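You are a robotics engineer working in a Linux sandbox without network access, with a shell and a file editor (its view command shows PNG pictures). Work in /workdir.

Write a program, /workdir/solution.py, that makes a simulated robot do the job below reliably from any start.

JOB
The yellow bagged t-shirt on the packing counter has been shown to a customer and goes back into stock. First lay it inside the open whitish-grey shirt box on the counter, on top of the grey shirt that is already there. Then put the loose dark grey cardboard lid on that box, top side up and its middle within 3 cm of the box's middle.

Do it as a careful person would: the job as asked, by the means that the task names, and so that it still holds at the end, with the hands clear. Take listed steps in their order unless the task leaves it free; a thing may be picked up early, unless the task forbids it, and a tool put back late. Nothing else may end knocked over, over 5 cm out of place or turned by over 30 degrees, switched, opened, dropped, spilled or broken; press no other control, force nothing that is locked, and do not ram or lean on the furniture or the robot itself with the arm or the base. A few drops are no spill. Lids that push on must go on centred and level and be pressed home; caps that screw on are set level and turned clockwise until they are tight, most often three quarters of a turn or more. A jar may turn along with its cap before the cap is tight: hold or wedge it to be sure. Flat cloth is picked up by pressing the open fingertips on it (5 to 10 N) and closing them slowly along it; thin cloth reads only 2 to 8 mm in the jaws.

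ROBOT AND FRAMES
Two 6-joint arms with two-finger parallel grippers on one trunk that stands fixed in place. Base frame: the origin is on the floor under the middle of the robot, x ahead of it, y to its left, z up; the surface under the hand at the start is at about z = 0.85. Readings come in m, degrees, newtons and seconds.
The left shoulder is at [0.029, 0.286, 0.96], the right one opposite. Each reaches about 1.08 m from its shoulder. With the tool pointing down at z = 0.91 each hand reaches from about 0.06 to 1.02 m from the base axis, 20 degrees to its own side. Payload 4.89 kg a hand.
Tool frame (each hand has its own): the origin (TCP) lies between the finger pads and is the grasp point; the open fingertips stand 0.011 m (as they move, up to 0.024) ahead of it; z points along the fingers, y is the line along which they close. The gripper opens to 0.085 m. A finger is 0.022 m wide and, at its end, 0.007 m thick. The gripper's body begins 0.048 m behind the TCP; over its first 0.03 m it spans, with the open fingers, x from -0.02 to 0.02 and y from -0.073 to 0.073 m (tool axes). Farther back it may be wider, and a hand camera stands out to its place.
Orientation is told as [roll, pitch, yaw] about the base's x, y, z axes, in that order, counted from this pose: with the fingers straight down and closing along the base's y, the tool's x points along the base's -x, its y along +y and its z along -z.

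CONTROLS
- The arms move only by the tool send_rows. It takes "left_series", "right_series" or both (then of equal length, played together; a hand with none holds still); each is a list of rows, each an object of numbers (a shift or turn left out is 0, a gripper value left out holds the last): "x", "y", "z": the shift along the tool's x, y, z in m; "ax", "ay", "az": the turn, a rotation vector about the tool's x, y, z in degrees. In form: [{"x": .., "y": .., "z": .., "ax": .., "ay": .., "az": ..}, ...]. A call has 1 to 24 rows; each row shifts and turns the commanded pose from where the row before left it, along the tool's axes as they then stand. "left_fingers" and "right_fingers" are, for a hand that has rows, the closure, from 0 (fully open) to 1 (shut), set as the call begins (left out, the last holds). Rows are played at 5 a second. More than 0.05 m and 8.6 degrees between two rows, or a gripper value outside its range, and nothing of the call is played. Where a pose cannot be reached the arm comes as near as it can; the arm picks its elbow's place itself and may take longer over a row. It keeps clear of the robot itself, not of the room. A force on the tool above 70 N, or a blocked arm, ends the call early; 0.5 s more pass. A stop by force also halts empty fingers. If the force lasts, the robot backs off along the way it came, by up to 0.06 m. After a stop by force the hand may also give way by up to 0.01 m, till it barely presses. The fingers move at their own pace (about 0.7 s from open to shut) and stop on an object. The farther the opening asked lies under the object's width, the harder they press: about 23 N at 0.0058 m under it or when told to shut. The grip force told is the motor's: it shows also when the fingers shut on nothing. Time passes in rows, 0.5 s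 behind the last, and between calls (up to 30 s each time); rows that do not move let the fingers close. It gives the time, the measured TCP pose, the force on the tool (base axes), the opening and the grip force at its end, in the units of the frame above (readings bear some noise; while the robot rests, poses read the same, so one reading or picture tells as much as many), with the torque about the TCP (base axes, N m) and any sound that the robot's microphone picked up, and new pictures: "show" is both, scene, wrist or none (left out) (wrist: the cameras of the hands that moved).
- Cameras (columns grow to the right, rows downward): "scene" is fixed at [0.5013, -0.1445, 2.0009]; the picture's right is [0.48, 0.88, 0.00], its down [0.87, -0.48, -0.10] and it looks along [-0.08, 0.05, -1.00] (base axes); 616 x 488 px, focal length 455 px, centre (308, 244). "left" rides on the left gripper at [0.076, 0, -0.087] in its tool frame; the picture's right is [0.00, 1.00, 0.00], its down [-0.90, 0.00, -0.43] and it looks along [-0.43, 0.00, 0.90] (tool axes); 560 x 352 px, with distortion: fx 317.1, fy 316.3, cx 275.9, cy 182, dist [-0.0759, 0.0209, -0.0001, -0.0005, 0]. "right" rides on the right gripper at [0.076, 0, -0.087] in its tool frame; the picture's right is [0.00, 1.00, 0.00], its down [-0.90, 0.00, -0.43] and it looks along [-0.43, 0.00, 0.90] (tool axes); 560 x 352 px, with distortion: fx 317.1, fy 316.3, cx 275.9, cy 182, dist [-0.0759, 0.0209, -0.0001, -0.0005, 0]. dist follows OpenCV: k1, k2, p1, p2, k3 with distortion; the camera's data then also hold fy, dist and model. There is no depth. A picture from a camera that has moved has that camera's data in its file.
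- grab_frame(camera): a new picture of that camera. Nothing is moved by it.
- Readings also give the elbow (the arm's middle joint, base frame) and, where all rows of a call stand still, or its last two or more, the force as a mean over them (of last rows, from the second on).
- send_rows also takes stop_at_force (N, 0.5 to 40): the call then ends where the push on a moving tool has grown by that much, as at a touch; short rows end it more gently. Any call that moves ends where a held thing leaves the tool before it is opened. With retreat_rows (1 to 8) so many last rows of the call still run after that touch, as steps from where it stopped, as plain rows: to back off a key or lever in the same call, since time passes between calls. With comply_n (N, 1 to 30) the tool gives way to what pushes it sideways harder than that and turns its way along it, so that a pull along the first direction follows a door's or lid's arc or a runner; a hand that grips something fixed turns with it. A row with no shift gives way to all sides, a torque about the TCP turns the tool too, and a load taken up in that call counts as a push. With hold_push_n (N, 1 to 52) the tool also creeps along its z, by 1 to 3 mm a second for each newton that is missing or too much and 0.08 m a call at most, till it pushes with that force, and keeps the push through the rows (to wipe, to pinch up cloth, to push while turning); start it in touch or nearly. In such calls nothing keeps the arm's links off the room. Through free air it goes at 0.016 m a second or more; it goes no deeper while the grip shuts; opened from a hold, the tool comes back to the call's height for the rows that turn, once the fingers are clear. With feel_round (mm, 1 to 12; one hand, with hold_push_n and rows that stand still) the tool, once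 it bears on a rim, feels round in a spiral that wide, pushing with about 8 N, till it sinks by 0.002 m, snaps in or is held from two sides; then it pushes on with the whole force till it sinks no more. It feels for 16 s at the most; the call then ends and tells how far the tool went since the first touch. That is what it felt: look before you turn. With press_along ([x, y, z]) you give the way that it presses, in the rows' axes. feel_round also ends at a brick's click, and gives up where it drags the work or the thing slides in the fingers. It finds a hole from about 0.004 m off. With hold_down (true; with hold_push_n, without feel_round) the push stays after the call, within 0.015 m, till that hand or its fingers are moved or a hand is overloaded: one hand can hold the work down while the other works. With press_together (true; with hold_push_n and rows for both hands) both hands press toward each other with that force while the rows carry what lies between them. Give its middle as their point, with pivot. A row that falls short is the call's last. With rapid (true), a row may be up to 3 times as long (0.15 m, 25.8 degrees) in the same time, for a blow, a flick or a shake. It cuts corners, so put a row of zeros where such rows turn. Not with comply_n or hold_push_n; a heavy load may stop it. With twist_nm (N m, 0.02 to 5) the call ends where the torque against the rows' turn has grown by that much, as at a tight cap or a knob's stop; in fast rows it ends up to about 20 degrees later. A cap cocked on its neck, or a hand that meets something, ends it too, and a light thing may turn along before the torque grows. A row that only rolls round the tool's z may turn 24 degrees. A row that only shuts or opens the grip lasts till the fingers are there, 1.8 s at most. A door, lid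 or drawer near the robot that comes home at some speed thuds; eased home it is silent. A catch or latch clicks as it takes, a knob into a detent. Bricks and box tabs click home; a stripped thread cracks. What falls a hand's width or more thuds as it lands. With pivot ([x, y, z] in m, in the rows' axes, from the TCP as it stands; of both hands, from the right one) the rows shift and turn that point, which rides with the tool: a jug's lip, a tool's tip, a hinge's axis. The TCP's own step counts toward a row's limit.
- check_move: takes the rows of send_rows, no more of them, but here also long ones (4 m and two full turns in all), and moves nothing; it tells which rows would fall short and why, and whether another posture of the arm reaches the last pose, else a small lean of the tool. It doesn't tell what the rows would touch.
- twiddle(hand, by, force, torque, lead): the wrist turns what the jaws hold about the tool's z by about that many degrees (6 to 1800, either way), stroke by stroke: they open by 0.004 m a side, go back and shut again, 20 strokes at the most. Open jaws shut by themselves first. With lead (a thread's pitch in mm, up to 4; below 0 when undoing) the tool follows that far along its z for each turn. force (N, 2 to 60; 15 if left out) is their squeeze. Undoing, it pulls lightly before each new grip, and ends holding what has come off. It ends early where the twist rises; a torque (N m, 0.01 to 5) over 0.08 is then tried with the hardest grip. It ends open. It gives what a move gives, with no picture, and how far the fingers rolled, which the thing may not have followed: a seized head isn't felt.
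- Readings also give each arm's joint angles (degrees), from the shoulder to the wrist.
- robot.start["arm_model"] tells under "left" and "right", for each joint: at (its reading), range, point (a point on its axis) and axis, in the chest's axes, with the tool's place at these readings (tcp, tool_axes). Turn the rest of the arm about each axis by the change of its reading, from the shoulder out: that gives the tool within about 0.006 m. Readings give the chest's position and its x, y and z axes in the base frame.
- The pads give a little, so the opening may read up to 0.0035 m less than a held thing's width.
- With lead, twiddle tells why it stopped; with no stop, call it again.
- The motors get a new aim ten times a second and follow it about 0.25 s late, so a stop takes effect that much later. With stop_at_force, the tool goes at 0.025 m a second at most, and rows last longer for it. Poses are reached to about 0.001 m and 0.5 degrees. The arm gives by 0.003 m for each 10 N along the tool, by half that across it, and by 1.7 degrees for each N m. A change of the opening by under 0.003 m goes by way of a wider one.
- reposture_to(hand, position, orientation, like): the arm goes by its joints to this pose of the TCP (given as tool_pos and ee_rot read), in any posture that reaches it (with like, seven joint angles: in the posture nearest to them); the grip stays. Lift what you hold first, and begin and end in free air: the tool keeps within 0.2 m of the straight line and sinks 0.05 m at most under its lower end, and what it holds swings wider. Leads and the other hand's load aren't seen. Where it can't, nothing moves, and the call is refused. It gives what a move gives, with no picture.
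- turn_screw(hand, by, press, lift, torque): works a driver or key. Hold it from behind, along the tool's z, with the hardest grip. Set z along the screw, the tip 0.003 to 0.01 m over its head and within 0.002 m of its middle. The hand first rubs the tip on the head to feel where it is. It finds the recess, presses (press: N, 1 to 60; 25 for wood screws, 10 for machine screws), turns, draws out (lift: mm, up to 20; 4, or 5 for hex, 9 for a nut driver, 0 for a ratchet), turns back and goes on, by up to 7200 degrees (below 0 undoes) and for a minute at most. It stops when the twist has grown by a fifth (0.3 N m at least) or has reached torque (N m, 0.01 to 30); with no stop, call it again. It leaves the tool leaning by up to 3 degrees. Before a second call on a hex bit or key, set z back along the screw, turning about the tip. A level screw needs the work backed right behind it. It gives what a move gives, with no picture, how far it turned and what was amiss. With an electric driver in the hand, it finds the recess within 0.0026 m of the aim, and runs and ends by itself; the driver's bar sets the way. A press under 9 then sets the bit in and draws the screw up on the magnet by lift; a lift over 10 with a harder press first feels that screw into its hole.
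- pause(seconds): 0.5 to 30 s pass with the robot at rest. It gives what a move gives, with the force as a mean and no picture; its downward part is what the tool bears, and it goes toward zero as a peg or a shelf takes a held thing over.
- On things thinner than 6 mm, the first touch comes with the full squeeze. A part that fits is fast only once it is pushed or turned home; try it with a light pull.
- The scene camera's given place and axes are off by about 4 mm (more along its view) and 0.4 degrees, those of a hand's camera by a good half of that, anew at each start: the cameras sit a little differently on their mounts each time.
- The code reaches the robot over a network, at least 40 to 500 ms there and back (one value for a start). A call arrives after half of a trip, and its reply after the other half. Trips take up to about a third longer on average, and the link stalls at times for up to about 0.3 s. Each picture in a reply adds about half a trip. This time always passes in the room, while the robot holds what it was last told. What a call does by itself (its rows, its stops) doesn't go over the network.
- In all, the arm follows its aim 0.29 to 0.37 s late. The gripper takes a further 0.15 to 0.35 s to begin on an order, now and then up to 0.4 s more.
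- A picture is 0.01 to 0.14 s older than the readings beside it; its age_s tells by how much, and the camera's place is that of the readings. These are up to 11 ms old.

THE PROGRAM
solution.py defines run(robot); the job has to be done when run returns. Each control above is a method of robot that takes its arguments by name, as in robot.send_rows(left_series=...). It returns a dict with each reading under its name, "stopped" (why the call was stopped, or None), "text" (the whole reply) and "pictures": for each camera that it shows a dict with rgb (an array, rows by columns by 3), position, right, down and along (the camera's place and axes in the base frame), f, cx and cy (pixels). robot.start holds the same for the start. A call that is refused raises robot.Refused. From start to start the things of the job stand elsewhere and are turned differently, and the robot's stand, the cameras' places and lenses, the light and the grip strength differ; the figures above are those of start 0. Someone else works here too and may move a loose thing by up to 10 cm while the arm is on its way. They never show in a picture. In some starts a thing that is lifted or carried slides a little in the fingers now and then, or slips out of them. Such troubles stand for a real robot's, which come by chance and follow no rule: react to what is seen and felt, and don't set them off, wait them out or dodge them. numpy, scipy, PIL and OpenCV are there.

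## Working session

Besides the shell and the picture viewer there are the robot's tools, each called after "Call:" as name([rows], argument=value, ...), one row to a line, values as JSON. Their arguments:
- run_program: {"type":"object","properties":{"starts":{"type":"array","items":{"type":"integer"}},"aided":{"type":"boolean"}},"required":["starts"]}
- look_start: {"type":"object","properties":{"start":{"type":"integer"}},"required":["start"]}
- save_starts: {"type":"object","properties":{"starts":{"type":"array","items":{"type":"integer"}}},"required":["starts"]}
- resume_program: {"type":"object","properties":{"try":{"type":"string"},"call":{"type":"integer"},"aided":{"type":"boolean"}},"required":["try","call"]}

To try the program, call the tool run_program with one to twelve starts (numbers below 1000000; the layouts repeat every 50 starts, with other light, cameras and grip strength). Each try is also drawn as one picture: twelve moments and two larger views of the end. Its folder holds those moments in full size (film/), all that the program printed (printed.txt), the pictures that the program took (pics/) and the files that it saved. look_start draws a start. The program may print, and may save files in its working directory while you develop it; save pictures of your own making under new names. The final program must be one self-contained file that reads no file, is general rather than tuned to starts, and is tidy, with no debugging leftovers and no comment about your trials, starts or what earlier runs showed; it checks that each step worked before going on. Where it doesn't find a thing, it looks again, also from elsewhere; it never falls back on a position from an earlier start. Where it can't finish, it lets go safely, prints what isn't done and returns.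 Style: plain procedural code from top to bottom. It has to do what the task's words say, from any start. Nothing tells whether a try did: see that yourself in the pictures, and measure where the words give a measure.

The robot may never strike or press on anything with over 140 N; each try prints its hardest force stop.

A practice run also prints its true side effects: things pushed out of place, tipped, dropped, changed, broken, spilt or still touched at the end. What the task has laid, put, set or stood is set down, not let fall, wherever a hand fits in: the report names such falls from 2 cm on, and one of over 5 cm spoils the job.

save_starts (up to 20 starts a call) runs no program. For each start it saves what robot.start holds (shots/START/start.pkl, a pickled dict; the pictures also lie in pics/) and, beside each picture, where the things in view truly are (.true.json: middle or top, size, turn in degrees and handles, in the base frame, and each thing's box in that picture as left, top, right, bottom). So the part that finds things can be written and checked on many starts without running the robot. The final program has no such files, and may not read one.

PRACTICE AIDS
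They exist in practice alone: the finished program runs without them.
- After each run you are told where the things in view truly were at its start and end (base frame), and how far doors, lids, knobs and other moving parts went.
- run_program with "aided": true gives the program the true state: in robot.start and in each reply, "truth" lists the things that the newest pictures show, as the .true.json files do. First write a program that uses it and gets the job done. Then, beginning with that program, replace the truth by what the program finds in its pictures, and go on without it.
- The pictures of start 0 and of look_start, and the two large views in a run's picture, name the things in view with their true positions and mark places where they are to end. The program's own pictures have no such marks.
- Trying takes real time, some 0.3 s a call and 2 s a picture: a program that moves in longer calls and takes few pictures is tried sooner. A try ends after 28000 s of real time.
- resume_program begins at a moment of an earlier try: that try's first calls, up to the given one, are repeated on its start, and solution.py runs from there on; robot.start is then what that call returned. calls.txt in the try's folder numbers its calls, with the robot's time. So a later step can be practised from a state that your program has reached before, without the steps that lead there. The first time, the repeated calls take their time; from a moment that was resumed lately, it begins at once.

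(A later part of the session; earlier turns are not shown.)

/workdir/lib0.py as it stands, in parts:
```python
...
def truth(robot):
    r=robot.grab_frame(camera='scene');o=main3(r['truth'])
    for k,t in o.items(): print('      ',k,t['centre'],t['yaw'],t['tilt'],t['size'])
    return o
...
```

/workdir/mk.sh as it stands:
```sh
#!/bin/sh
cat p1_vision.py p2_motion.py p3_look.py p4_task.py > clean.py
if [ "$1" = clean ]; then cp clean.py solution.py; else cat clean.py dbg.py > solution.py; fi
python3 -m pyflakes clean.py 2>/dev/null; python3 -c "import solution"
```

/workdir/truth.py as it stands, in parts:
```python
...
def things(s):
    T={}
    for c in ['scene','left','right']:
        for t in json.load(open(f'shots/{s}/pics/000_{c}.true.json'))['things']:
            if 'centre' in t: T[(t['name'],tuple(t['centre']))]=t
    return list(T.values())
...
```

```bash
cd /workdir && cat p2_motion.py p3_look.py
```

```text
# ---------------------------------------------------------------- moving the hands

SIDE = {'left': 1, 'right': -1}
DOWN = np.diag([-1.0, 1.0, -1.0])
PARK = {'left': np.array([0.33, 0.62, 1.25, 0, 0, 0]), 'right': np.array([0.33, -0.66, 1.25, 0, 0, 0])}
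CLEAR = 1.13        # the hands travel above this height
OPEN = 0.085

reading = {}        # the robot's newest readings
aim = {}            # per hand: the pose that it was last told to take


def hand_pose(hand):
    return np.array([*reading[hand + '_tool_pos'], *reading[hand + '_ee_rot']])


def overreach(hand, pose):
    """How far the arm would have to stretch beyond its easy reach (m)."""
    along = -axes(pose)[:, 2]
    wrist = pose[:3] - 0.242 * along - [0.06, 0.42 * SIDE[hand], 0.96]
    heading = np.arctan2(wrist[1], wrist[0]) + SIDE[hand] * np.arcsin(0.133 / max(np.hypot(*wrist[:2]), 0.133))
    ahead = np.array([np.cos(heading), np.sin(heading), 0])
    lean = np.arctan2(along @ ahead, -along[2])
    return np.hypot(wrist @ ahead - 0.1 * np.cos(lean), wrist[2] - 0.1 * np.sin(lean)) - 0.808


def drawn_in(hand, pose):
    """The pose, shifted level toward the arm's base as far as is needed to reach it."""
    inward = np.array([0.06 - pose[0], 0.42 * SIDE[hand] - pose[1], 0, 0, 0, 0])
    for _ in range(4):
        pose = pose + inward / np.linalg.norm(inward) * max(overreach(hand, pose), 0)
    return pose


def between(start, goal, count):
    return list(np.linspace(start, goal, count + 1)[1:])


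def row_count(start, goal, step=0.04, turn=7.0):
    return int(np.ceil(max(np.linalg.norm((goal - start)[:3]) / step, np.abs(goal - start)[3:].sum() / turn, 1)))


def rows_along(start, path):
    rows = []
    for pose in path:
        frame = axes(start) @ DOWN
        shift = (pose[:3] - start[:3]) @ frame
        turn = Rotation.from_matrix(frame.T @ axes(pose) @ DOWN).as_rotvec(degrees=True)
        rows.append(dict(zip(('x', 'y', 'z', 'ax', 'ay', 'az'), map(float, (*shift, *turn)))))
        start = pose
    return rows


def play(robot, paths, opening=None, **options):
    """Send the hands along their paths of poses.  Gives why they were stopped, or None."""
    if opening is not None:
        options.update({hand + '_fingers': 1 - opening / OPEN for hand in paths})
    for first in range(0, max(map(len, paths.values())), 24):
        parts = {hand: path[first:first + 24] for hand, path in paths.items()}
        reading.update(robot.send_rows(**{hand + '_series': rows_along(aim[hand], part)
                                          for hand, part in parts.items()}, **options))
        stopped = reading['stopped']
        if not stopped and any(np.linalg.norm(hand_pose(hand)[:3] - part[-1][:3]) > 0.01 for hand, part in parts.items()):
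            stopped = 'fell short'
        for hand, part in parts.items():
            aim[hand] = hand_pose(hand) if stopped else part[-1]
        if stopped:
            return stopped
    return None


def move(robot, goals, step=0.04, rest=0, **options):
    """Move the hands straight to their goals, then rest for so many rows."""
    count = max(row_count(aim[hand], goal, step) for hand, goal in goals.items())
    return play(robot, {hand: [drawn_in(hand, pose) for pose in between(aim[hand], goal, count)] + [goal] * rest
                        for hand, goal in goals.items()}, **options)


def reach(robot, goals, **options):
    """Move through free air, going on after a stop.  Tells whether the hands arrived."""
    return any(not move(robot, goals, **options) for _ in range(3))


def settle(robot, goals):
    """Take out what the hands still miss of their goals."""
    for _ in range(4):
        errors = {hand: (goal - hand_pose(hand)) * [1, 1, 1, 0, 0, 0] for hand, goal in goals.items()}
        if max(map(np.linalg.norm, errors.values())) < 0.0008:
            return
        reach(robot, {hand: aim[hand] + 0.7 * error for hand, error in errors.items()})


def travel(robot, goals, **options):
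    """Rise clear of the counter's things, then go to goals that lie above them."""
    for height in (0.98, CLEAR):
        low = {hand: drawn_in(hand, at_height(aim[hand], height)) for hand in SIDE if aim[hand][2] < height - 0.005}
        if low:
            reach(robot, low)
    return reach(robot, goals, **options)


# ---------------------------------------------------------------- looking

# How far a first guess of a pose, or a camera's given place, may be off.
RESTING = {'shirt': [0.05, 0.05, 0.01, 3, 3, 5], 'box': [0.05, 0.05, 0.0005, 0.05, 0.05, 5],
           'lid': [0.05, 0.05, 0.01, 3, 3, 5], 'scene': [0.004, 0.004, 0.008, 0.007, 0.007, 0.007],
           'left': [0.0025] * 3 + [0.004] * 3, 'right': [0.0025] * 3 + [0.004] * 3}
TRACKED = {'shirt': [0.004, 0.004, 0.001, 0.3, 2, 1], 'box': [0.004, 0.004, 0.0005, 0.05, 0.05, 1],
           'lid': [0.004, 0.004, 0.001, 0.3, 2, 1]}


def picture(robot, name):
    pic = dict(robot.grab_frame(camera=name)['pictures'][name], name=name)
    if name in SIDE:
        pic['opening'] = reading[name + '_gripper_width']
    return pic


def look_down(robot, hand, point, yaw):
    """A picture from above a point, or as nearly so as the arm reaches."""
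    goal = np.array([0, 0, 0, 0, 17.0, yaw])
    goal[:3] = point[:3] + [0, 0, 0.40] - axes(goal) @ DOWN @ [0.076, 0, -0.087]
    while overreach(hand, goal) > -0.01 and goal[0] > 0.3:
        goal[:3] -= [0.01, 0, 0.003]
    travel(robot, {**PARK, hand: goal}, rest=2, opening=OPEN)
    return picture(robot, hand)


def views_of(robot, pose):
    """Two pictures of a thing from above, turned against each other so that their errors cancel."""
    if abs(pose[1]) < 0.15:
        return [look_down(robot, hand, pose, 90 * side) for hand, side in SIDE.items()]
    hand = 'left' if pose[1] > 0 else 'right'
    return [look_down(robot, hand, pose, yaw * SIDE[hand]) for yaw in (-90, 90)]


def survey(robot, kinds):
    """Find things on the counter.  Gives their poses and the pictures, or None and the pictures."""
    cameras = [name for name in mounts if not mounts[name].any()]
    for thorough in (False, True, True):
        mounts.update({name: np.zeros(6) for name in cameras})
        travel(robot, PARK, rest=2, opening=OPEN)
        pics = [picture(robot, 'scene')]
        if thorough:
            pics += [look_down(robot, hand, np.array([0.55, y * side, 0.95]), 90 * side)
                     for hand, side in SIDE.items() for y in (0.4, 0.12)]
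        things = {kind: search(kind, pics, (0.6, 0), 0.6, USUAL_TOP[kind], np.arange(-90, 90, 3.0), 0.004)[0]
                  for kind in kinds}
        for kind, pose in things.items():
            views = views_of(robot, pose)
            heights = np.arange(COUNTER + THICK[kind], 0.94 if kind == 'box' else 0.975, 0.01)
            things[kind] = max((search(kind, views, pose, 0.06, z, pose[5] + np.arange(-6, 7, 1.5)) for z in heights),
                               key=lambda found: found[1])[0]
            pics += views
        things, agree = fit(things, RESTING, pics, cameras)
        if all(np.sort(counts)[1] >= 15 for counts in agree.values()):
            return things, pics
    return None, pics


def track(kind, pose, pics, cover=None):
    """A thing's pose in pictures taken while the hands are at it, or None if it isn't near the pose expected."""
    things, agree = fit({kind: pose}, TRACKED, pics, cover=cover)
    return things[kind]
```

```bash
cd /workdir && cat p4_task.py
```

```text
# ---------------------------------------------------------------- making room for the grip

LEAN = 11.0         # of each hand, away from the thing
JAWS = 0.06         # the opening while a thing is clamped
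TIP = 0.0187        # the fingertips stand this far ahead of the TCP at that opening
STEP = JAWS * np.sin(np.radians(LEAN))      # the outer fingertip is this much lower than the inner
SQUEEZE = 15.0      # N
LIFTED = 0.965      # a carried thing's underside is at this height


def clamp_pose(hand, pose, half):
    """The hand's pose with its inner fingertip on a thing and its outer pad half away from the thing's middle."""
    side = SIDE[hand]
    local = np.array([0, 0, 0, -side * LEAN, 0, 0])
    local[:3] = [0, side * half, -STEP] - to_world(local, [0, side * JAWS / 2, -TIP])
    return compose(pose, local)


def clamp_poses(kind, pose, gap):
    return {hand: clamp_pose(hand, pose, HALF[kind][1] + gap) for hand in SIDE}


def strain(kind, pose):
    """Above 0 if the arms cannot hold a thing lifted at this pose: too far, or one in the way of the other."""
    hands = clamp_poses(kind, at_height(pose, LIFTED + THICK[kind]), 0.008)
    crossing = [-side * (pose[5] - np.degrees(np.arctan2(pose[1] - 0.42 * side, pose[0] - 0.06))) - 80
                for side in SIDE.values()]
    return max(*(overreach(hand, hands[hand]) for hand in SIDE), max(crossing) / 500)


def both_ways(pose):
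    """The level poses of a thing that differ only in which hand takes which side."""
    yaw = wrap(pose[5])
    return [level(*pose[:3], turn) for turn in (yaw, yaw - 180 * np.sign(yaw)) if abs(turn) < 125]


def patch(along, across):
    """Points a centimetre apart on a level rectangle."""
    x, y = np.meshgrid(*(np.linspace(low, high, round((high - low) / 0.01) + 1) for low, high in (along, across)))
    return np.stack([x.ravel(), y.ravel(), np.zeros(x.size)], -1)


def beside(kind, along, out):
    """Points next to the middle of both long sides of a thing."""
    zone = patch((-along, along), (HALF[kind][1], HALF[kind][1] + out))
    return np.concatenate([zone, -zone])


def finger_room(kind, pose, box):
    """The gap that is left between the outer fingers and the box when a thing is clamped."""
    under_rim = box[2] - pose[2] + STEP
    thickness = np.interp(under_rim, [0, 0.01, 0.02, 0.03, 0.042, 0.07], [0.007, 0.0155, 0.018, 0.0205, 0.025, 0.05])
    if under_rim < 0:
        return np.inf
    return distance_to('box', box, to_world(pose, beside(kind, 0.025, thickness))).min()


def clutter_map(kind, pose, pics):
    """A function that tells which points of the counter are taken by other things, and the counter's front edge."""
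    points = grid((0.6, 0), 0.8, 0.005, COUNTER)
    bare = np.zeros(points.shape[:2], bool)
    for pic in pics:
        rgb, seen = sample(pic, points)
        share = whiteness(pic, rgb)
        bare |= cv2.erode((seen & (share.min(-1) > 0.68) & (np.ptp(share, axis=-1) < 0.12)).astype(np.uint8),
                          np.ones((3, 3), np.uint8)) > 0
    edge = points[np.argmax(cv2.blur(bare.mean(1), (1, 5))[:, 0] > 0.15), 0, 0]
    taken = ~bare & (points[..., 0] > edge + 0.02) & (distance_to(kind, pose, points) > 0.018)
    taken = cv2.morphologyEx(taken.astype(np.uint8), cv2.MORPH_OPEN, np.ones((2, 2), np.uint8))

    def is_taken(where):
        index = np.clip(np.round((where - points[0, 0])[:, :2] / 0.005).astype(int), 0, len(points) - 1)
        return taken[index[:, 0], index[:, 1]]

    return is_taken, edge


def plan_grip(kind, things, pics):
    """Where to clamp a thing: where it lies, or else the best place to slide it to.  None if there is none."""
    start, box = things[kind], things['box']
    is_taken, edge = clutter_map(kind, start, pics)
    length, width = HALF[kind]
    body, tips, hands = patch((-length, length), (-width, width)), beside(kind, 0.02, 0.02), beside(kind, 0.06, 0.07)
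    low = start[2] < COUNTER + 0.05
    shifts = sorted(patch((-0.25, 0.25), (-0.2, 0.2)), key=np.linalg.norm)
    best, least = None, np.inf
    for shift in shifts:
        way = np.linalg.norm(shift)
        slid = way > 0.001
        if way + 0.05 * slid >= least:
            break
        for pose in both_ways(start + [*shift, 0, 0, 0]):
            room = finger_room(kind, pose, box)
            if room < 0.005 + 0.008 * slid or strain(kind, pose) > -0.008 * slid or (slid and pose[0] < edge + 0.07):
                continue
            cost = way + 0.05 * slid + low * (2 * is_taken(to_world(pose, tips)).mean()
                                              + 0.3 * is_taken(to_world(pose, hands)).mean())
            if slid:
                swept = to_world(pose, body) - np.linspace(0, 1, 6)[:-1, None, None] * shift
                if distance_to('box', box, swept).min() < min(0.01, distance_to('box', box, swept[0] - shift).min()):
                    continue
                cost += 0.02 * max(is_taken(points).sum() for points in swept)
            if cost < least:
                best, least = pose, cost
    return best


def all_pictures(robot, hands=SIDE):
    return [picture(robot, name) for name in ('scene', *hands)]


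def slide(robot, kind, start, goal):
    """Slide a thing over the counter under the shut fingertips of one hand."""
    hand = 'left' if start[1] > 0 else 'right'
    touch = level(*start[:2], start[2] + 0.024, wrap(start[5]))
    if not travel(robot, {**PARK, hand: drawn_in(hand, at_height(touch, CLEAR))}, opening=0):
        return
    reach(robot, {hand: raised(touch, 0.1)})
    stopped = move(robot, {hand: raised(touch, -0.008)}, stop_at_force=5)
    if not stopped or abs(hand_pose(hand)[2] - touch[2]) > 0.008:
        return
    if track(kind, start, all_pictures(robot, [hand])) is None:
        return
    play(robot, {hand: [aim[hand]] * 4}, hold_push_n=8)
    move(robot, {hand: aim[hand] + [*(goal - start)[:2], 0, 0, 0, 0]}, step=0.008, hold_push_n=8)
    aim[hand] = hand_pose(hand)


# ---------------------------------------------------------------- clamping and carrying

def pads():
    return [to_world(hand_pose(hand), [0, side * reading[hand + '_gripper_width'] / 2, -TIP])
            for hand, side in SIDE.items()]


def clamp_frame():
    """The pose midway between the two outer pads, with its y from one to the other."""
    left, right = pads()
    x, y, z = left - right
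    return np.array([*(left + right) / 2, *np.degrees([np.arctan2(z, np.hypot(x, y)), 0, np.arctan2(-x, y)])])


def forces():
    """How hard the pads press on the thing, and how hard the hands are pushed up."""
    left, right = (np.array(reading[hand + '_ft_force']) for hand in SIDE)
    return (left - right) @ axes(clamp_frame())[:, 1] / 2, left[2] + right[2]


def spread_hands(robot, by):
    across = np.array([*axes(clamp_frame())[:, 1], 0, 0, 0])
    reach(robot, {hand: aim[hand] + side * by * across for hand, side in SIDE.items()}, step=0.002, rest=1)


def squeeze(robot, kind):
    """Bring the pads to their full pressure.  Tells whether the thing is between them."""
    for _ in range(12):
        missing = SQUEEZE - forces()[0]
        error = np.linalg.norm(np.subtract(*pads())) / 2 - HALF[kind][1]
        if abs(missing) < 3 or error < -0.005:
            return abs(error) < 0.005
        spread_hands(robot, -np.clip(missing / 1900, -0.004, 0.004))
    return False


def clamp(robot, kind, pose, box):
    """Clamp a thing between the hands.  Gives its pose in the frame of the pads, or None."""
    gap = np.clip(finger_room(kind, pose, box) - 0.002, 0.003, 0.008)
    above = {hand: drawn_in(hand, at_height(goal, CLEAR)) for hand, goal in clamp_poses(kind, pose, 0.03).items()}
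    if not (travel(robot, above, opening=JAWS) and reach(robot, clamp_poses(kind, raised(pose, 0.1), gap))):
        return None
    stopped = move(robot, clamp_poses(kind, raised(pose, -0.007), gap), stop_at_force=5)
    top = min(pad[2] for pad in pads()) + STEP + 0.0005
    if not stopped or abs(top - pose[2]) > 0.007:
        return None
    # The inner fingers stay clear of the top.
    pose = at_height(pose, top)
    reach(robot, clamp_poses(kind, raised(pose, 0.003), gap))
    settle(robot, clamp_poses(kind, raised(pose, 0.003), gap))
    if track(kind, pose, all_pictures(robot)) is None:
        return None
    if not squeeze(robot, kind):
        spread_hands(robot, 0.006)
        return None
    return relative(clamp_frame(), pose) * [1, 0, 1, 0, 0, 1]


def carry(robot, kind, grip, goals):
    """Take the clamped thing through these poses.  Tells whether it got there, still held."""
    for _ in range(4):
        path = [compose(clamp_frame(), grip)]
        holds = {hand: relative(path[0], aim[hand]) for hand in SIDE}
        for goal in goals:
            path += between(path[-1], goal, row_count(path[-1], goal, 0.02, 4.0))
        stopped = play(robot, {hand: [compose(pose, hold) for pose in path[1:]] for hand, hold in holds.items()})
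        if not squeeze(robot, kind):
            return False
        if not stopped:
            return True
        goals = goals[-1:]
    return False


def lower(robot, kind, grip, goal):
    """Lower the clamped thing in short steps until it is at the goal or borne.  Gives the height of its top."""
    z = compose(clamp_frame(), grip)[2]
    while z > goal[2] and forces()[1] < 5:
        z = max(z - 0.003, goal[2])
        if not carry(robot, kind, grip, [at_height((goal + compose(clamp_frame(), grip)) / 2, z)]):
            break
    return compose(clamp_frame(), grip)[2]


def let_go(robot, gap):
    spread_hands(robot, max(forces()[0], 0) / 1650 + gap)
    reach(robot, {hand: raised(aim[hand], 0.05) for hand in SIDE}, step=0.008)


# ---------------------------------------------------------------- the job

GOAL_TOP = {'shirt': 0.913, 'lid': 0.938}


def look_at_box(robot, kind, grip, box):
    """Hold the thing aside so that a corner of the box shows.  Gives the grip and the box's pose, or None."""
    here = compose(clamp_frame(), grip)
    box = min(both_ways(box), key=lambda pose: max(strain(kind, pose), -0.02) + abs(pose[5] - here[5]) / 9000)
    aside = min((compose(box, level(-0.125, across, 0.09, 0)) for across in (-0.07, 0.07)),
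                key=lambda pose: max(strain(kind, pose), -0.03) + np.linalg.norm((pose - here)[:2]) / 50)
    # The thing is turned near the robot, away from what stands tall at the back of the counter.
    up = at_height(here, max(here[2], LIFTED + THICK[kind]))
    goals = [up, aside]
    if apart(here, aside) > 0.15:
        goals[1:1] = [level(min(pose[0], 0.52), pose[1], aside[2] - 0.015, pose[5]) for pose in (here, aside)]
    if not all(carry(robot, kind, grip, [goal]) for goal in goals):
        return None
    play(robot, {hand: [aim[hand]] * 2 for hand in SIDE})
    pics = all_pictures(robot)
    held = track(kind, compose(clamp_frame(), grip), pics)
    box = track('box', box, pics, cover=(kind, compose(clamp_frame(), grip)))
    if held is None or box is None:
        return None
    return grip, box


def put(robot, kind, things, pics):
    """Take a thing one step toward its place at the box.  Tells whether it was set down there."""
    pose = plan_grip(kind, things, pics)
    if pose is None:
        return False
    if apart(pose, things[kind]) > 0.001:
        slide(robot, kind, things[kind], pose)
        return False
    grip = clamp(robot, kind, pose, things['box'])
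    if grip is None:
        return False
    seen = look_at_box(robot, kind, grip, things['box'])
    if seen is None:
        return False
    grip, box = seen
    things['box'] = box
    goal = level(*box[:2], GOAL_TOP[kind], box[5])
    carry(robot, kind, grip, [at_height(goal, LIFTED + THICK[kind])])
    for along, across in ((0, 0), (3, 0), (-3, 0), (0, 2), (0, -2), (4, 2), (-4, -2), (4, -2), (-4, 2)):
        target = compose(goal, level(along / 1000, across / 1000, -0.003 * (kind == 'lid'), 0))
        carry(robot, kind, grip, [at_height(target, box[2] + THICK[kind] + 0.012)])
        z = lower(robot, kind, grip, target)
        if z < goal[2] + 0.006:
            break
    let_go(robot, 0.001 if kind == 'shirt' else 0.005)
    return z < goal[2] + 0.006


def in_place(kind, things):
    off = relative(things['box'], things[kind])
    return (np.hypot(*off[:2]) < 0.03 and things[kind][2] < GOAL_TOP[kind] + 0.005
            and np.abs(off[3:5]).max() < 4)


def run(robot):
    reading.update(robot.start)
    aim.update({hand: hand_pose(hand) for hand in SIDE})
    mounts.update({name: np.zeros(6) for name in ('scene', *SIDE)})
    things, pics = survey(robot, ['shirt', 'box', 'lid'])
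    for _ in range(5):
        if things is None or in_place('shirt', things):
            break
        put(robot, 'shirt', things, pics)
        things, pics = survey(robot, ['shirt', 'box', 'lid'])
    if things is None or not in_place('shirt', things):
        print('shirt not in')
        return
    put(robot, 'lid', things, pics)
    found, pics = survey(robot, ['lid'])
    travel(robot, PARK)
```

```bash
cd /workdir && cat dbg.py L.py S.sh tplan.py tv.py
```

```text
# ================= DEBUG LAYER (dev only)
import pickle, time
CHEAT = True; VERBOSE = True
LOG = []; DBG = {'T': {}, 'robot': None}
def main3(T):
    o={}
    for t in T:
        n=t['name']
        if 'centre' not in t: continue
        if n=='bagged t-shirt' and t['size'][0]<0.19 and max(t['size'])<0.295: o['shirt']=t
        elif n.endswith('box lid') and 'shirt' in n: o['lid']=t
        elif n.endswith('shirt box'): o['box']=t
    return o
def tp(k,t): return np.array([*t['centre'][:2],t['centre'][2]+THICK[k]/2,0,0,wrap(t['yaw']-90)])
def say(*a):
    with open('log.txt','a') as f: print(f"{reading.get('time_s',0):6.1f}",*a,file=f)
def r3(p): return None if p is None else ' '.join([f'{v:.4f}' for v in p[:3]]+[f'{v:.1f}' for v in p[3:]])
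def err(k,p):
    if p is None or k not in DBG['T']: return 'None' if p is None else r3(p)
    t=DBG['T'][k];d=to_local(t,p[:3])*1000
    return f'{k}[{d[0]:.1f} {d[1]:.1f} {d[2]:.1f} | {p[3]:.1f} {p[4]:.1f} {wrap(p[5]-t[5]):.1f} tilt{DBG["tilt"][k]}]'
def picture(robot,name):
    r=robot.grab_frame(camera=name)
    pic=dict(r['pictures'][name],name=name)
    if name in SIDE: pic['opening']=reading[name+'_gripper_width']
    if 'truth' in r:
        o=main3(r['truth']);DBG['T'].update({k:tp(k,t) for k,t in o.items()})
        DBG.setdefault('tilt',{}).update({k:t['tilt'] for k,t in o.items()})
        pic['T']=dict(DBG['T']);pic['truth']=r['truth']
    return pic
def pack(pics): return [dict(p,rgb=cv2.imencode('.png',p['rgb'])[1]) for p in pics]
_play,_survey,_track,_search,_fit=play,survey,track,search,fit
def play(robot,paths,**kw):
    r=_play(robot,paths,**kw)
    if VERBOSE and len(paths)==2 and np.linalg.norm(np.subtract(*pads()))<0.27 and clamp_frame()[2]<1.05:
        say('    .',r3(clamp_frame()),'F %.1f %.1f'%forces(),'half %.4f'%(np.linalg.norm(np.subtract(*pads()))/2),'dz %.1f'%(np.subtract(*pads())[2]*1000),*[np.round((hand_pose(h)-aim[h])[:3]*1000,1) for h in SIDE])
    if r: say('STOP',r[:60],{h:r3(hand_pose(h)) for h in paths},[l[:150] for l in reading['text'].split('\n') if 'reach' in l])
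    return r
def search(kind,pics,centre,span,z,yaws,*a):
    p,s=_search(kind,pics,centre,span,z,yaws,*a)
    if CHEAT and span>0.3 and kind in DBG['T'] and apart(p,DBG['T'][kind])>0.04:
        say('CHEAT global',err(kind,p));p=DBG['T'][kind].copy()
    return p,s
def fit(things,spreads,pics,*a,**kw):
    if CHEAT and spreads is RESTING:
        for k in things:
            if k in DBG['T'] and apart(things[k],DBG['T'][k])>0.009: say('CHEAT local',err(k,things[k]));things[k]=DBG['T'][k].copy()
    r=_fit(things,spreads,pics,*a,**kw)
    say('  fit',*[err(k,p)+str(r[1][k]) for k,p in r[0].items()])
    return r
def survey(robot,kinds):
    m=dict(mounts);things,pics=_survey(robot,kinds)
    LOG.append({'what':'survey','kinds':kinds,'pics':pack(pics),'things':things and dict(things),'mounts0':m,'mounts':dict(mounts)})
    return things,pics
def track(kind,pose,pics,cover=None):
    say('track',err(kind,pose))
    r=_track(kind,pose,pics,cover)
    LOG.append({'what':'track','kind':kind,'pose':pose,'pics':pack(pics),'cover':cover,'mounts':dict(mounts),'got':r})
    if CHEAT and kind in DBG['T']:
        if apart(pose,DBG['T'][kind])>0.012: say('CHEAT moved');return None
        return pose
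    return r
def _wrap(name):
    f=globals()[name]
    def g(*a,**kw):
        r=f(*a,**kw)
        s=r3(r) if isinstance(r,np.ndarray) else (r if isinstance(r,(bool,float,np.floating,np.bool_)) or r is None else '')
        say(name,'->',s,'F %.1f %.1f'%forces(),'half %.4f'%(np.linalg.norm(np.subtract(*pads()))/2))
        return r
    globals()[name]=g
for n in ('plan_grip','slide','clamp','lower','let_go','put','look_at_box'): _wrap(n)
_run=run
def run(robot):
    open('log.txt','w')
    try: _run(robot)
    finally: pickle.dump(LOG,open('log.pkl','wb'))
import pickle,glob,sys,time,os
import clean as V
from clean import *
def load(run):
    log=pickle.load(open(f'{run}/log.pkl','rb'))
    for e in log:
        for p in e['pics']: p['rgb']=cv2.imdecode(p['rgb'],cv2.IMREAD_COLOR)
    return log
def err(p,t):
    if p is None: return 'None'
    d=to_local(t,p[:3])*1000
    return f'[{d[0]:5.1f}{d[1]:5.1f}{d[2]:5.1f} |{p[3]:5.1f}{p[4]:5.1f}{wrap(p[5]-t[5]):5.1f}]'
def rectified(kind,pose,pic,res=0.001,m=0.04,edges=None):
    L,W,lift=OUTLINE[kind]
    U=np.arange(-W-m,W+m,res);Vv=np.arange(-L-m,L+m,res)
    P=np.stack([*np.meshgrid(Vv,U),np.full((len(U),len(Vv)),lift)],-1)
    rgb,seen=sample(pic,to_world(pose,P))
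    im=(rgb*seen[...,None]).astype(np.uint8).copy()
    k=int(round(m/res))
    for r_ in (k,im.shape[0]-k): im[r_,::10]=(255,0,0)
    for r_ in (k,im.shape[1]-k): im[::10,r_]=(255,0,0)
    if edges is not None:
        place,frame=camera(pic);eye,rays=to_local(pose,place),edges['rays']@frame.T@axes(pose)
        hits=eye+rays*((lift-eye[2])/rays[:,2:])
        for h in hits: cv2.circle(im,(int(round((h[0]+L+m)/res)),int(round((h[1]+W+m)/res))),1,(0,255,0),-1)
    return im
def sheet(ims,cols,out='/tmp/m.png',sc=1):
    H=max(i.shape[0] for i in ims);W=max(i.shape[1] for i in ims)
    S=np.zeros((H*((len(ims)+cols-1)//cols),W*cols,3),np.uint8)
    for k,i in enumerate(ims): S[k//cols*H:k//cols*H+i.shape[0],k%cols*W:k%cols*W+i.shape[1]]=i
    cv2.imwrite(out,cv2.resize(S[...,::-1],None,fx=sc,fy=sc,interpolation=cv2.INTER_AREA))
#!/bin/sh
# short view of logs: S.sh NNN [pattern]
for d in $(ls -d runs/$1_start* | sort -V); do echo "== $d"; grep -E "${2:-CHEAT|STOP|lower|slide ->|clamp -> None|put}" $d/log.txt | grep -v "force on the tool changed" | cut -c1-${3:-150}; cat $d/printed.txt | tail -3; done
from clean import *
import clean,truth,time
def tp(k,t): return np.array([*t['centre'][:2],t['centre'][2]+THICK[k]/2,0,0,wrap(t['yaw']-90)])
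for s in range(40):
    T=truth.things(s);o=truth.main3(T);th={k:tp(k,o[k]) for k in HALF}
    dx,dy=th['lid'][0]-.53,th['lid'][1]+.32
    def cm(kind,pose,pics):
        def is_taken(p): return ((p[:,1]>.495+dy)&(p[:,0]>.347+dx))|(p[:,0]>.81+dx)
        return is_taken,.347+dx
    clean.clutter_map=cm
    t=time.time();out=[]
    for k in('shirt','lid'):
        p=plan_grip(k,th,[])
        out.append(f"{k} "+('NONE' if p is None else f"{(p-th[k])[0]:.2f} {(p-th[k])[1]:.2f} yaw {p[5]:.0f}")+f" room {finger_room(k,th[k],th['box']):.3f} str {strain(k,th[k]):.3f}"
          +f" box {min(strain(k,b) for b in both_ways(th['box'])):.3f} |")
    print(s,np.round(th['shirt'][:2],2),np.round(th['box'][[0,1,5]],2),*out,f'{time.time()-t:.1f}')
from p1_vision import *
import truth,pickle,time,sys
for n in('scene','left','right'): mounts[n]=np.zeros(6)
TOP={'shirt':0.876,'box':0.935,'lid':0.925}
def tp(t): return np.array([*t['centre'][:2],t['foot_top_z'][1],0,0,wrap(t['yaw']-90)])
if __name__=='__main__':
  for s in range(40):
    st=pickle.load(open(f'shots/{s}/start.pkl','rb'));o=truth.main3(truth.things(s))
    pic=dict(st['pictures']['scene'],name='scene');t=time.time();out=[]
    for k in TOP:
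        p,sc=search(k,[pic],(0.6,0),0.55,TOP[k],np.arange(-90,90,3.),cell=0.004)
        out.append(f"{k} {sc:.2f} d{apart(p,tp(o[k]))*1000:4.0f}")
    print(s,*out,f'{time.time()-t:.1f}s')
```

```bash
cd /workdir && ./mk.sh && cat mont.py truth.py && ls shots/2 shots/2/pics && ls runs && python3 tplan.py
```

```text
import sys
from PIL import Image, ImageDraw
out=sys.argv[1];n=int(sys.argv[2]);sc=float(sys.argv[3]);fs=sys.argv[4:]
ims=[Image.open(f).convert('RGB') for f in fs]
ims=[i.resize((int(i.width*sc),int(i.height*sc)),Image.LANCZOS) for i in ims]
W=max(i.width for i in ims);H=max(i.height for i in ims)
im=Image.new('RGB',(W*n,H*((len(ims)+n-1)//n)))
for k,i in enumerate(ims):
    ImageDraw.Draw(i).text((2,2),'/'.join(fs[k].split('/')[-3:]).replace('pics/',''),fill=(255,0,255))
    im.paste(i,((k%n)*W,(k//n)*H))
im.save(out)
import json,pickle,glob,os,numpy as np
def things(s):
    T={}
    for c in ['scene','left','right']:
        for t in json.load(open(f'shots/{s}/pics/000_{c}.true.json'))['things']:
            if 'centre' in t: T[(t['name'],tuple(t['centre']))]=t
    return list(T.values())
def main3(T):
    o={}
    for t in T:
        n=t['name']
        if 'centre' not in t: continue
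        if n=='bagged t-shirt' and t['size'][0]<0.19: o['shirt']=t
        elif n=='bagged t-shirt': o['grey']=t
        elif n.endswith('box lid') and 'shirt' in n: o['lid']=t
        elif n.endswith('shirt box'): o['box']=t
    return o
def corners(t):
    a=np.radians(t['yaw']);u=np.array([np.cos(a),np.sin(a)]);v=np.array([-u[1],u[0]])
    c=np.array(t['centre'][:2]);w,l=t['size'][:2]
    return np.array([c+i*w/2*u+j*l/2*v for i,j in[(1,1),(1,-1),(-1,-1),(-1,1)]])
shots/2:
pics
start.pkl

shots/2/pics:
000_left.json
000_left.png
000_left.true.json
000_right.json
000_right.png
000_right.true.json
000_scene.json
000_scene.png
000_scene.true.json
003_start13
004_start13
005_start29
006_start0
006_start1
006_start3
006_start5
007_start29
008_start28
009_start0
009_start1
009_start10
009_start11
009_start2
009_start3
009_start4
009_start5
009_start6
009_start7
009_start8
009_start9
010_start2
010_start5
011_start4
012_start4
013_start4
014_start4
015_start0
015_start10
015_start13
015_start26
015_start32
015_start39
015_start5
015_start7
016_start4
0 [0.45 0.29] [ 4.4e-01 -2.0e-02  8.8e+01] shirt 0.03 0.01 yaw -1 room 0.002 str -0.156 box -0.076 | lid 0.00 0.00 yaw 0 room 0.037 str -0.068 box -0.076 | 0.1
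1 [0.46 0.32] [  0.6    0.03 -13.  ] shirt -0.01 0.01 yaw 5 room 0.003 str -0.124 box -0.206 | lid 0.00 0.00 yaw 0 room 0.103 str -0.105 box -0.206 | 0.0
2 [0.43 0.36] [0.54 0.05 4.  ] shirt NONE room 0.154 str 0.045 box -0.241 | lid 0.00 0.00 yaw 0 room 0.071 str -0.141 box -0.241 | 4.3
3 [0.54 0.28] [ 6.6e-01  1.0e-02 -1.5e+01] shirt -0.07 0.00 yaw 0 room -0.015 str -0.109 box -0.160 | lid 0.00 0.00 yaw 0 room 0.135 str -0.039 box -0.160 | 0.3
4 [0.58 0.26] [  0.65  -0.02 -10.  ] shirt 0.00 0.00 yaw 0 room 0.014 str -0.098 box -0.164 | lid 0.00 0.00 yaw 0 room 0.107 str -0.039 box -0.168 | 0.0
5 [0.6  0.23] [0.61 0.   0.  ] shirt 0.00 0.04 yaw -4 room -0.023 str -0.109 box -0.224 | lid 0.00 0.00 yaw 0 room 0.071 str -0.105 box -0.232 | 0.0
6 [0.58 0.28] [ 0.67 -0.03  3.  ] shirt 0.00 0.00 yaw 21 room 0.058 str -0.052 box -0.168 | lid 0.00 0.00 yaw 0 room 0.038 str -0.075 box -0.179 | 0.0
7 [0.61 0.31] [ 0.47 -0.05  0.  ] shirt 0.00 0.00 yaw -85 room 0.211 str -0.013 box -0.244 | lid 0.00 0.00 yaw 0 room 0.019 str -0.105 box -0.244 | 0.0
8 [0.62 0.18] [ 0.68 -0.08  0.  ] shirt 0.00 0.00 yaw -20 room 0.015 str -0.148 box -0.130 | lid 0.00 0.00 yaw 0 room 0.036 str -0.008 box -0.141 | 0.0
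9 [0.54 0.4 ] [ 0.62  0.06 -7.  ] shirt 0.00 0.00 yaw -14 room 0.077 str -0.030 box -0.200 | lid 0.00 0.00 yaw 0 room 0.081 str -0.109 box -0.211 | 0.0
10 [0.65 0.3 ] [  0.52  -0.02 -11.  ] shirt -0.16 -0.03 yaw -95 room 0.186 str 0.135 box -0.225 | lid 0.00 0.00 yaw 0 room 0.042 str -0.105 box -0.225 | 2.0
11 [0.58 0.36] [ 0.61  0.06 17.  ] shirt 0.00 0.00 yaw -15 room 0.049 str -0.039 box -0.167 | lid 0.00 0.00 yaw 0 room 0.107 str -0.075 box -0.169 | 0.0
12 [0.6  0.27] [ 0.63 -0.04  0.  ] shirt -0.02 -0.02 yaw 51 room 0.092 str 0.015 box -0.191 | lid 0.00 0.00 yaw 0 room 0.031 str -0.075 box -0.201 | 0.0
13 [0.57 0.31] [ 0.6  -0.01  6.  ] shirt 0.00 0.00 yaw 0 room 0.070 str -0.073 box -0.221 | lid 0.00 0.00 yaw 0 room 0.101 str -0.039 box -0.221 | 0.0
14 [0.57 0.36] [ 0.56  0.07 -8.  ] shirt 0.00 0.00 yaw -11 room 0.044 str -0.039 box -0.215 | lid 0.00 0.00 yaw 0 room 0.130 str -0.075 box -0.215 | 0.0
15 [0.66 0.31] [ 0.67 -0.06 12.  ] shirt 0.00 0.00 yaw 3 room 0.117 str -0.010 box -0.167 | lid 0.00 0.00 yaw 0 room 0.040 str -0.008 box -0.175 | 0.0
16 [0.68 0.37] [ 0.57  0.04 23.  ] shirt -0.06 -0.02 yaw 1 room 0.021 str 0.040 box -0.198 | lid 0.00 0.00 yaw 0 room 0.043 str -0.109 box -0.198 | 0.1
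17 [0.61 0.32] [0.57 0.   0.  ] shirt 0.00 0.00 yaw -36 room 0.080 str -0.063 box -0.239 | lid 0.00 0.00 yaw 0 room 0.071 str -0.075 box -0.239 | 0.0
18 [0.55 0.28] [  0.59  -0.02 -10.  ] shirt 0.00 0.00 yaw 20 room 0.042 str -0.077 box -0.210 | lid 0.00 0.00 yaw 0 room 0.094 str -0.039 box -0.214 | 0.0
19 [0.63 0.31] [0.66 0.02 7.  ] shirt 0.00 0.00 yaw 18 room 0.035 str -0.003 box -0.168 | lid 0.00 0.00 yaw 0 room 0.077 str -0.075 box -0.173 | 0.0
20 [0.57 0.31] [0.52 0.   0.  ] shirt 0.00 0.00 yaw -35 room 0.069 str -0.094 box -0.245 | lid 0.00 0.00 yaw 0 room 0.071 str -0.105 box -0.245 | 0.0
21 [0.73 0.28] [ 0.61 -0.05  7.  ] shirt -0.04 -0.04 yaw 15 room 0.056 str 0.042 box -0.214 | lid 0.00 0.00 yaw 0 room 0.019 str -0.043 box -0.214 | 0.1
22 [0.58 0.41] [0.62 0.08 2.  ] shirt -0.01 -0.02 yaw 3 room 0.081 str 0.011 box -0.179 | lid 0.00 0.00 yaw 0 room 0.094 str -0.109 box -0.189 | 0.0
23 [0.56 0.28] [ 0.65  0.02 13.  ] shirt 0.00 0.00 yaw 0 room 0.024 str -0.096 box -0.163 | lid 0.00 0.00 yaw 0 room 0.121 str -0.008 box -0.166 | 0.0
24 [0.56 0.34] [ 0.58  0.02 -8.  ] shirt 0.00 0.00 yaw 1 room 0.065 str -0.051 box -0.219 | lid 0.00 0.00 yaw 0 room 0.083 str -0.075 box -0.219 | 0.0
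25 [0.6  0.22] [ 0.67 -0.02 -1.  ] shirt 0.00 0.03 yaw -9 room -0.012 str -0.121 box -0.169 | lid 0.00 0.00 yaw 0 room 0.103 str -0.008 box -0.177 | 0.0
26 [0.64 0.27] [ 0.58 -0.04  0.  ] shirt -0.10 -0.02 yaw 62 room 0.113 str 0.069 box -0.230 | lid 0.00 0.00 yaw 0 room 0.032 str -0.105 box -0.232 | 0.7
27 [0.52 0.42] [ 0.5   0.12 16.  ] shirt 0.00 0.00 yaw 0 room 0.038 str -0.011 box -0.214 | lid 0.00 0.00 yaw 0 room 0.129 str -0.141 box -0.221 | 0.1
28 [0.67 0.37] [ 0.57 -0.05 -1.  ] shirt -0.03 -0.04 yaw -1 room 0.168 str 0.034 box -0.232 | lid 0.00 0.00 yaw 0 room 0.019 str -0.043 box -0.234 | 0.1
29 [0.58 0.32] [ 0.51 -0.05 -2.  ] shirt 0.00 0.00 yaw -2 room 0.119 str -0.057 box -0.243 | lid 0.00 0.00 yaw 0 room 0.072 str -0.068 box -0.243 | 0.1
30 [0.64 0.35] [ 0.64  0.04 -6.  ] shirt 0.00 0.00 yaw -10 room 0.047 str -0.015 box -0.190 | lid 0.00 0.00 yaw 0 room 0.069 str -0.109 box -0.202 | 0.0
31 [0.55 0.24] [ 0.65 -0.04  4.  ] shirt 0.00 0.00 yaw 21 room 0.032 str -0.103 box -0.180 | lid 0.00 0.00 yaw 0 room 0.074 str -0.039 box -0.192 | 0.0
32 [0.65 0.19] [ 0.62 -0.12  0.  ] shirt 0.00 0.00 yaw 1 room 0.058 str -0.097 box -0.160 | lid 0.00 -0.02 yaw 0 room 0.002 str -0.039 box -0.173 | 0.0
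33 [0.66 0.33] [0.68 0.01 1.  ] shirt 0.00 0.00 yaw -10 room 0.068 str -0.012 box -0.159 | lid 0.00 0.00 yaw 0 room 0.075 str -0.075 box -0.167 | 0.0
34 [0.56 0.24] [ 0.59 -0.06  7.  ] shirt 0.00 0.00 yaw -14 room 0.048 str -0.139 box -0.215 | lid 0.00 0.00 yaw 0 room 0.066 str -0.008 box -0.215 | 0.0
35 [0.68 0.28] [0.72 0.   0.  ] shirt 0.00 0.00 yaw -31 room 0.032 str -0.050 box -0.131 | lid 0.00 0.00 yaw 0 room 0.071 str -0.043 box -0.138 | 0.0
36 [0.42 0.33] [ 0.62  0.01 -6.  ] shirt 0.00 0.00 yaw -86 room 0.175 str -0.015 box -0.214 | lid 0.00 0.00 yaw 0 room 0.091 str -0.105 box -0.219 | 0.0
37 [0.67 0.24] [  0.67  -0.06 -10.  ] shirt 0.00 0.00 yaw 7 room 0.049 str -0.036 box -0.131 | lid 0.00 0.00 yaw 0 room 0.060 str -0.008 box -0.136 | 0.0
38 [0.56 0.37] [  0.56   0.06 -21.  ] shirt 0.00 0.00 yaw 4 room 0.049 str -0.021 box -0.190 | lid 0.00 0.00 yaw 0 room 0.113 str -0.105 box -0.190 | 0.1
39 [0.67 0.36] [ 5.3e-01  1.0e-02 -6.7e+01] shirt -0.03 -0.04 yaw 2 room 0.084 str 0.036 box -0.108 | lid 0.00 0.00 yaw 0 room 0.020 str -0.075 box -0.108 | 0.2
```

```bash
cd /workdir && python3 mont.py /tmp/m.png 3 0.85 shots/2/pics/000_scene.png shots/7/pics/000_scene.png shots/10/pics/000_scene.png shots/36/pics/000_scene.png shots/26/pics/000_scene.png shots/12/pics/000_scene.png; python3 -c "
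import truth
for t in truth.things(10): print(t['name'],t['centre'],t['size'],t['yaw'])"
```

```text
bagged t-shirt [0.654, 0.299, 0.863] [0.177, 0.288, 0.026] -5.0
dark-lidded Brindleshaw shirt box lid [0.53, -0.32, 0.908] [0.236, 0.35, 0.034] 90.0
dark-lidded Brindleshaw shirt box [0.523, -0.02, 0.892] [0.225, 0.339, 0.085] 79.0
black-marked Brivenn t-shirt carton [0.53, -0.32, 0.886] [0.228, 0.12, 0.072] 90.0
bagged t-shirt [0.523, -0.02, 0.867] [0.201, 0.288, 0.026] 79.0Traceback (most recent call last):
  File "<string>", line 3, in <module>
    for t in truth.things(10): print(t['name'],t['centre'],t['size'],t['yaw'])
                                                           ~^^^^^^^^
KeyError: 'size'
```

View /tmp/m.png

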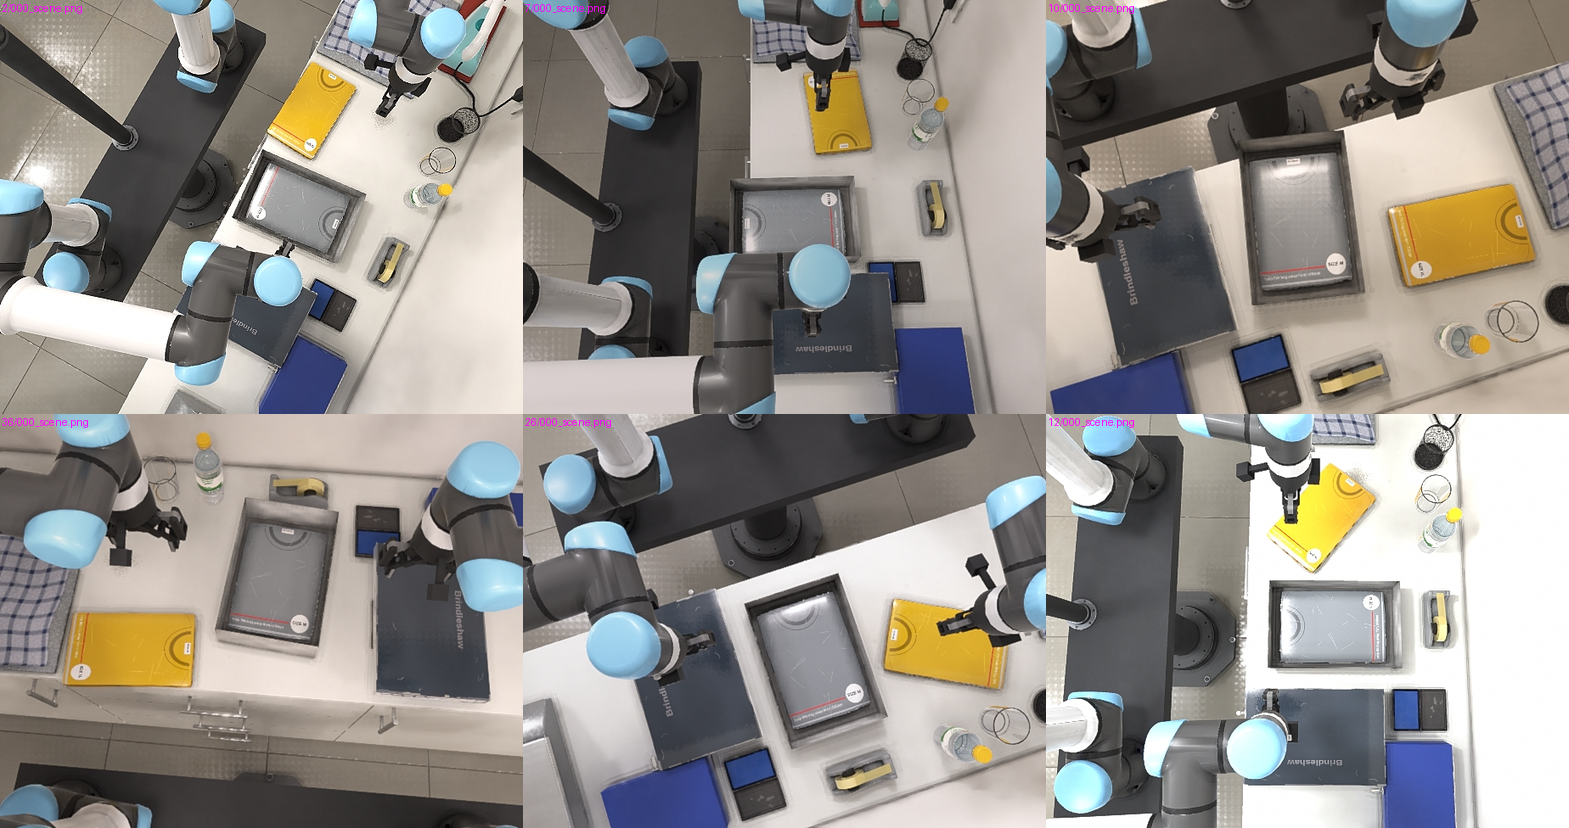

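```bash
cd /workdir && cat t_guard.py; ls runs/009_start0 runs/015_start0 runs/006_start0 runs/010_start2; du -sh runs; cat t_survey.py | head -50
```

```text
import re
def run(robot):
    reading.update(robot.start)
    aim.update({hand: hand_pose(hand) for hand in SIDE})
    travel(robot, clamp_poses('shirt',level(0.45,0.1,1.13,0),0.0),opening=JAWS)
    shown=False
    for sign in (-1,1):
      for z in (0.88,1.0):
        for x in (0.42,0.52,0.62):
            out=[]
            for y in (-0.1,0,0.1,0.2,0.3,0.4):
                yaws=[0,30*sign]+list(sign*np.arange(60,146,4.))
                path=[clamp_poses('shirt',level(x,y,z,a),-0.009) for a in yaws]
                r=robot.check_move(**{h+'_series':rows_along(aim[h],[p[h] for p in path]) for h in SIDE})
                t=r['text'];m=re.findall(r'row (\d+): ([^;)]*)',t)
                if m and not shown: print(t[:500]);shown=True
                if not m: out.append('  ok ');continue
                k,why=min((int(a),b) for a,b in m)
                head=np.degrees(np.arctan2(y+0.42*sign,x-0.06))
                out.append(f"{yaws[k-1]:.0f}{'R' if 'joint' in why else 'G'}({yaws[k-1]-head:.0f})")
            print(sign,z,x,*out)
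runs/006_start0:
calls.txt
data.pkl
film.png
printed.txt
solution.py

runs/009_start0:
calls.txt
film.png
printed.txt
solution.py
survey.pkl

runs/010_start2:
calls.txt
film.png
printed.txt
solution.py
survey.pkl

runs/015_start0:
calls.txt
film
film.png
log.pkl
log.txt
pics
printed.txt
solution.py
352M	runs

import pickle
def main3(T):
    o={}
    for t in T:
        n=t['name']
        if 'centre' not in t: continue
        if n=='bagged t-shirt' and t['size'][0]<0.19: o['shirt']=t
        elif n=='bagged t-shirt': o['grey']=t
        elif n.endswith('box lid') and 'shirt' in n: o['lid']=t
        elif n.endswith('shirt box'): o['box']=t
    return o
def tp(t): return np.array([*t['centre'][:2],t['foot_top_z'][1],0,0,wrap(t['yaw']-90)])
def run(robot):
    reading.update(robot.start)
    for h in SIDE: aim[h]=hand_pose(h)
    pics=[]
    ok=[travel(robot,PARK,rest=2,opening=OPEN)]
    r=robot.grab_frame(camera='scene');T=r['truth']
    pics.append(dict(r['pictures']['scene'],name='scene'))
    o={k:tp(t) for k,t in main3(T).items()}
    for goals in ({'left':viewpoint(o['shirt'],0),'right':viewpoint(o['lid'],90)},
                  {'left':viewpoint(o['box'],90),'right':viewpoint(o['lid'],-90)},
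                  {'left':viewpoint(o['box'],-90),'right':PARK['right']}):
        ok.append(travel(robot,goals,rest=2))
        for h in goals:
            if goals[h] is not PARK[h]: pics.append(picture(robot,h))
    print(ok,reading['time_s'],[np.round(hand_pose(h)-aim[h],4).tolist() for h in SIDE])
    pickle.dump({'pics':pics,'T':T},open('survey.pkl','wb'))
```

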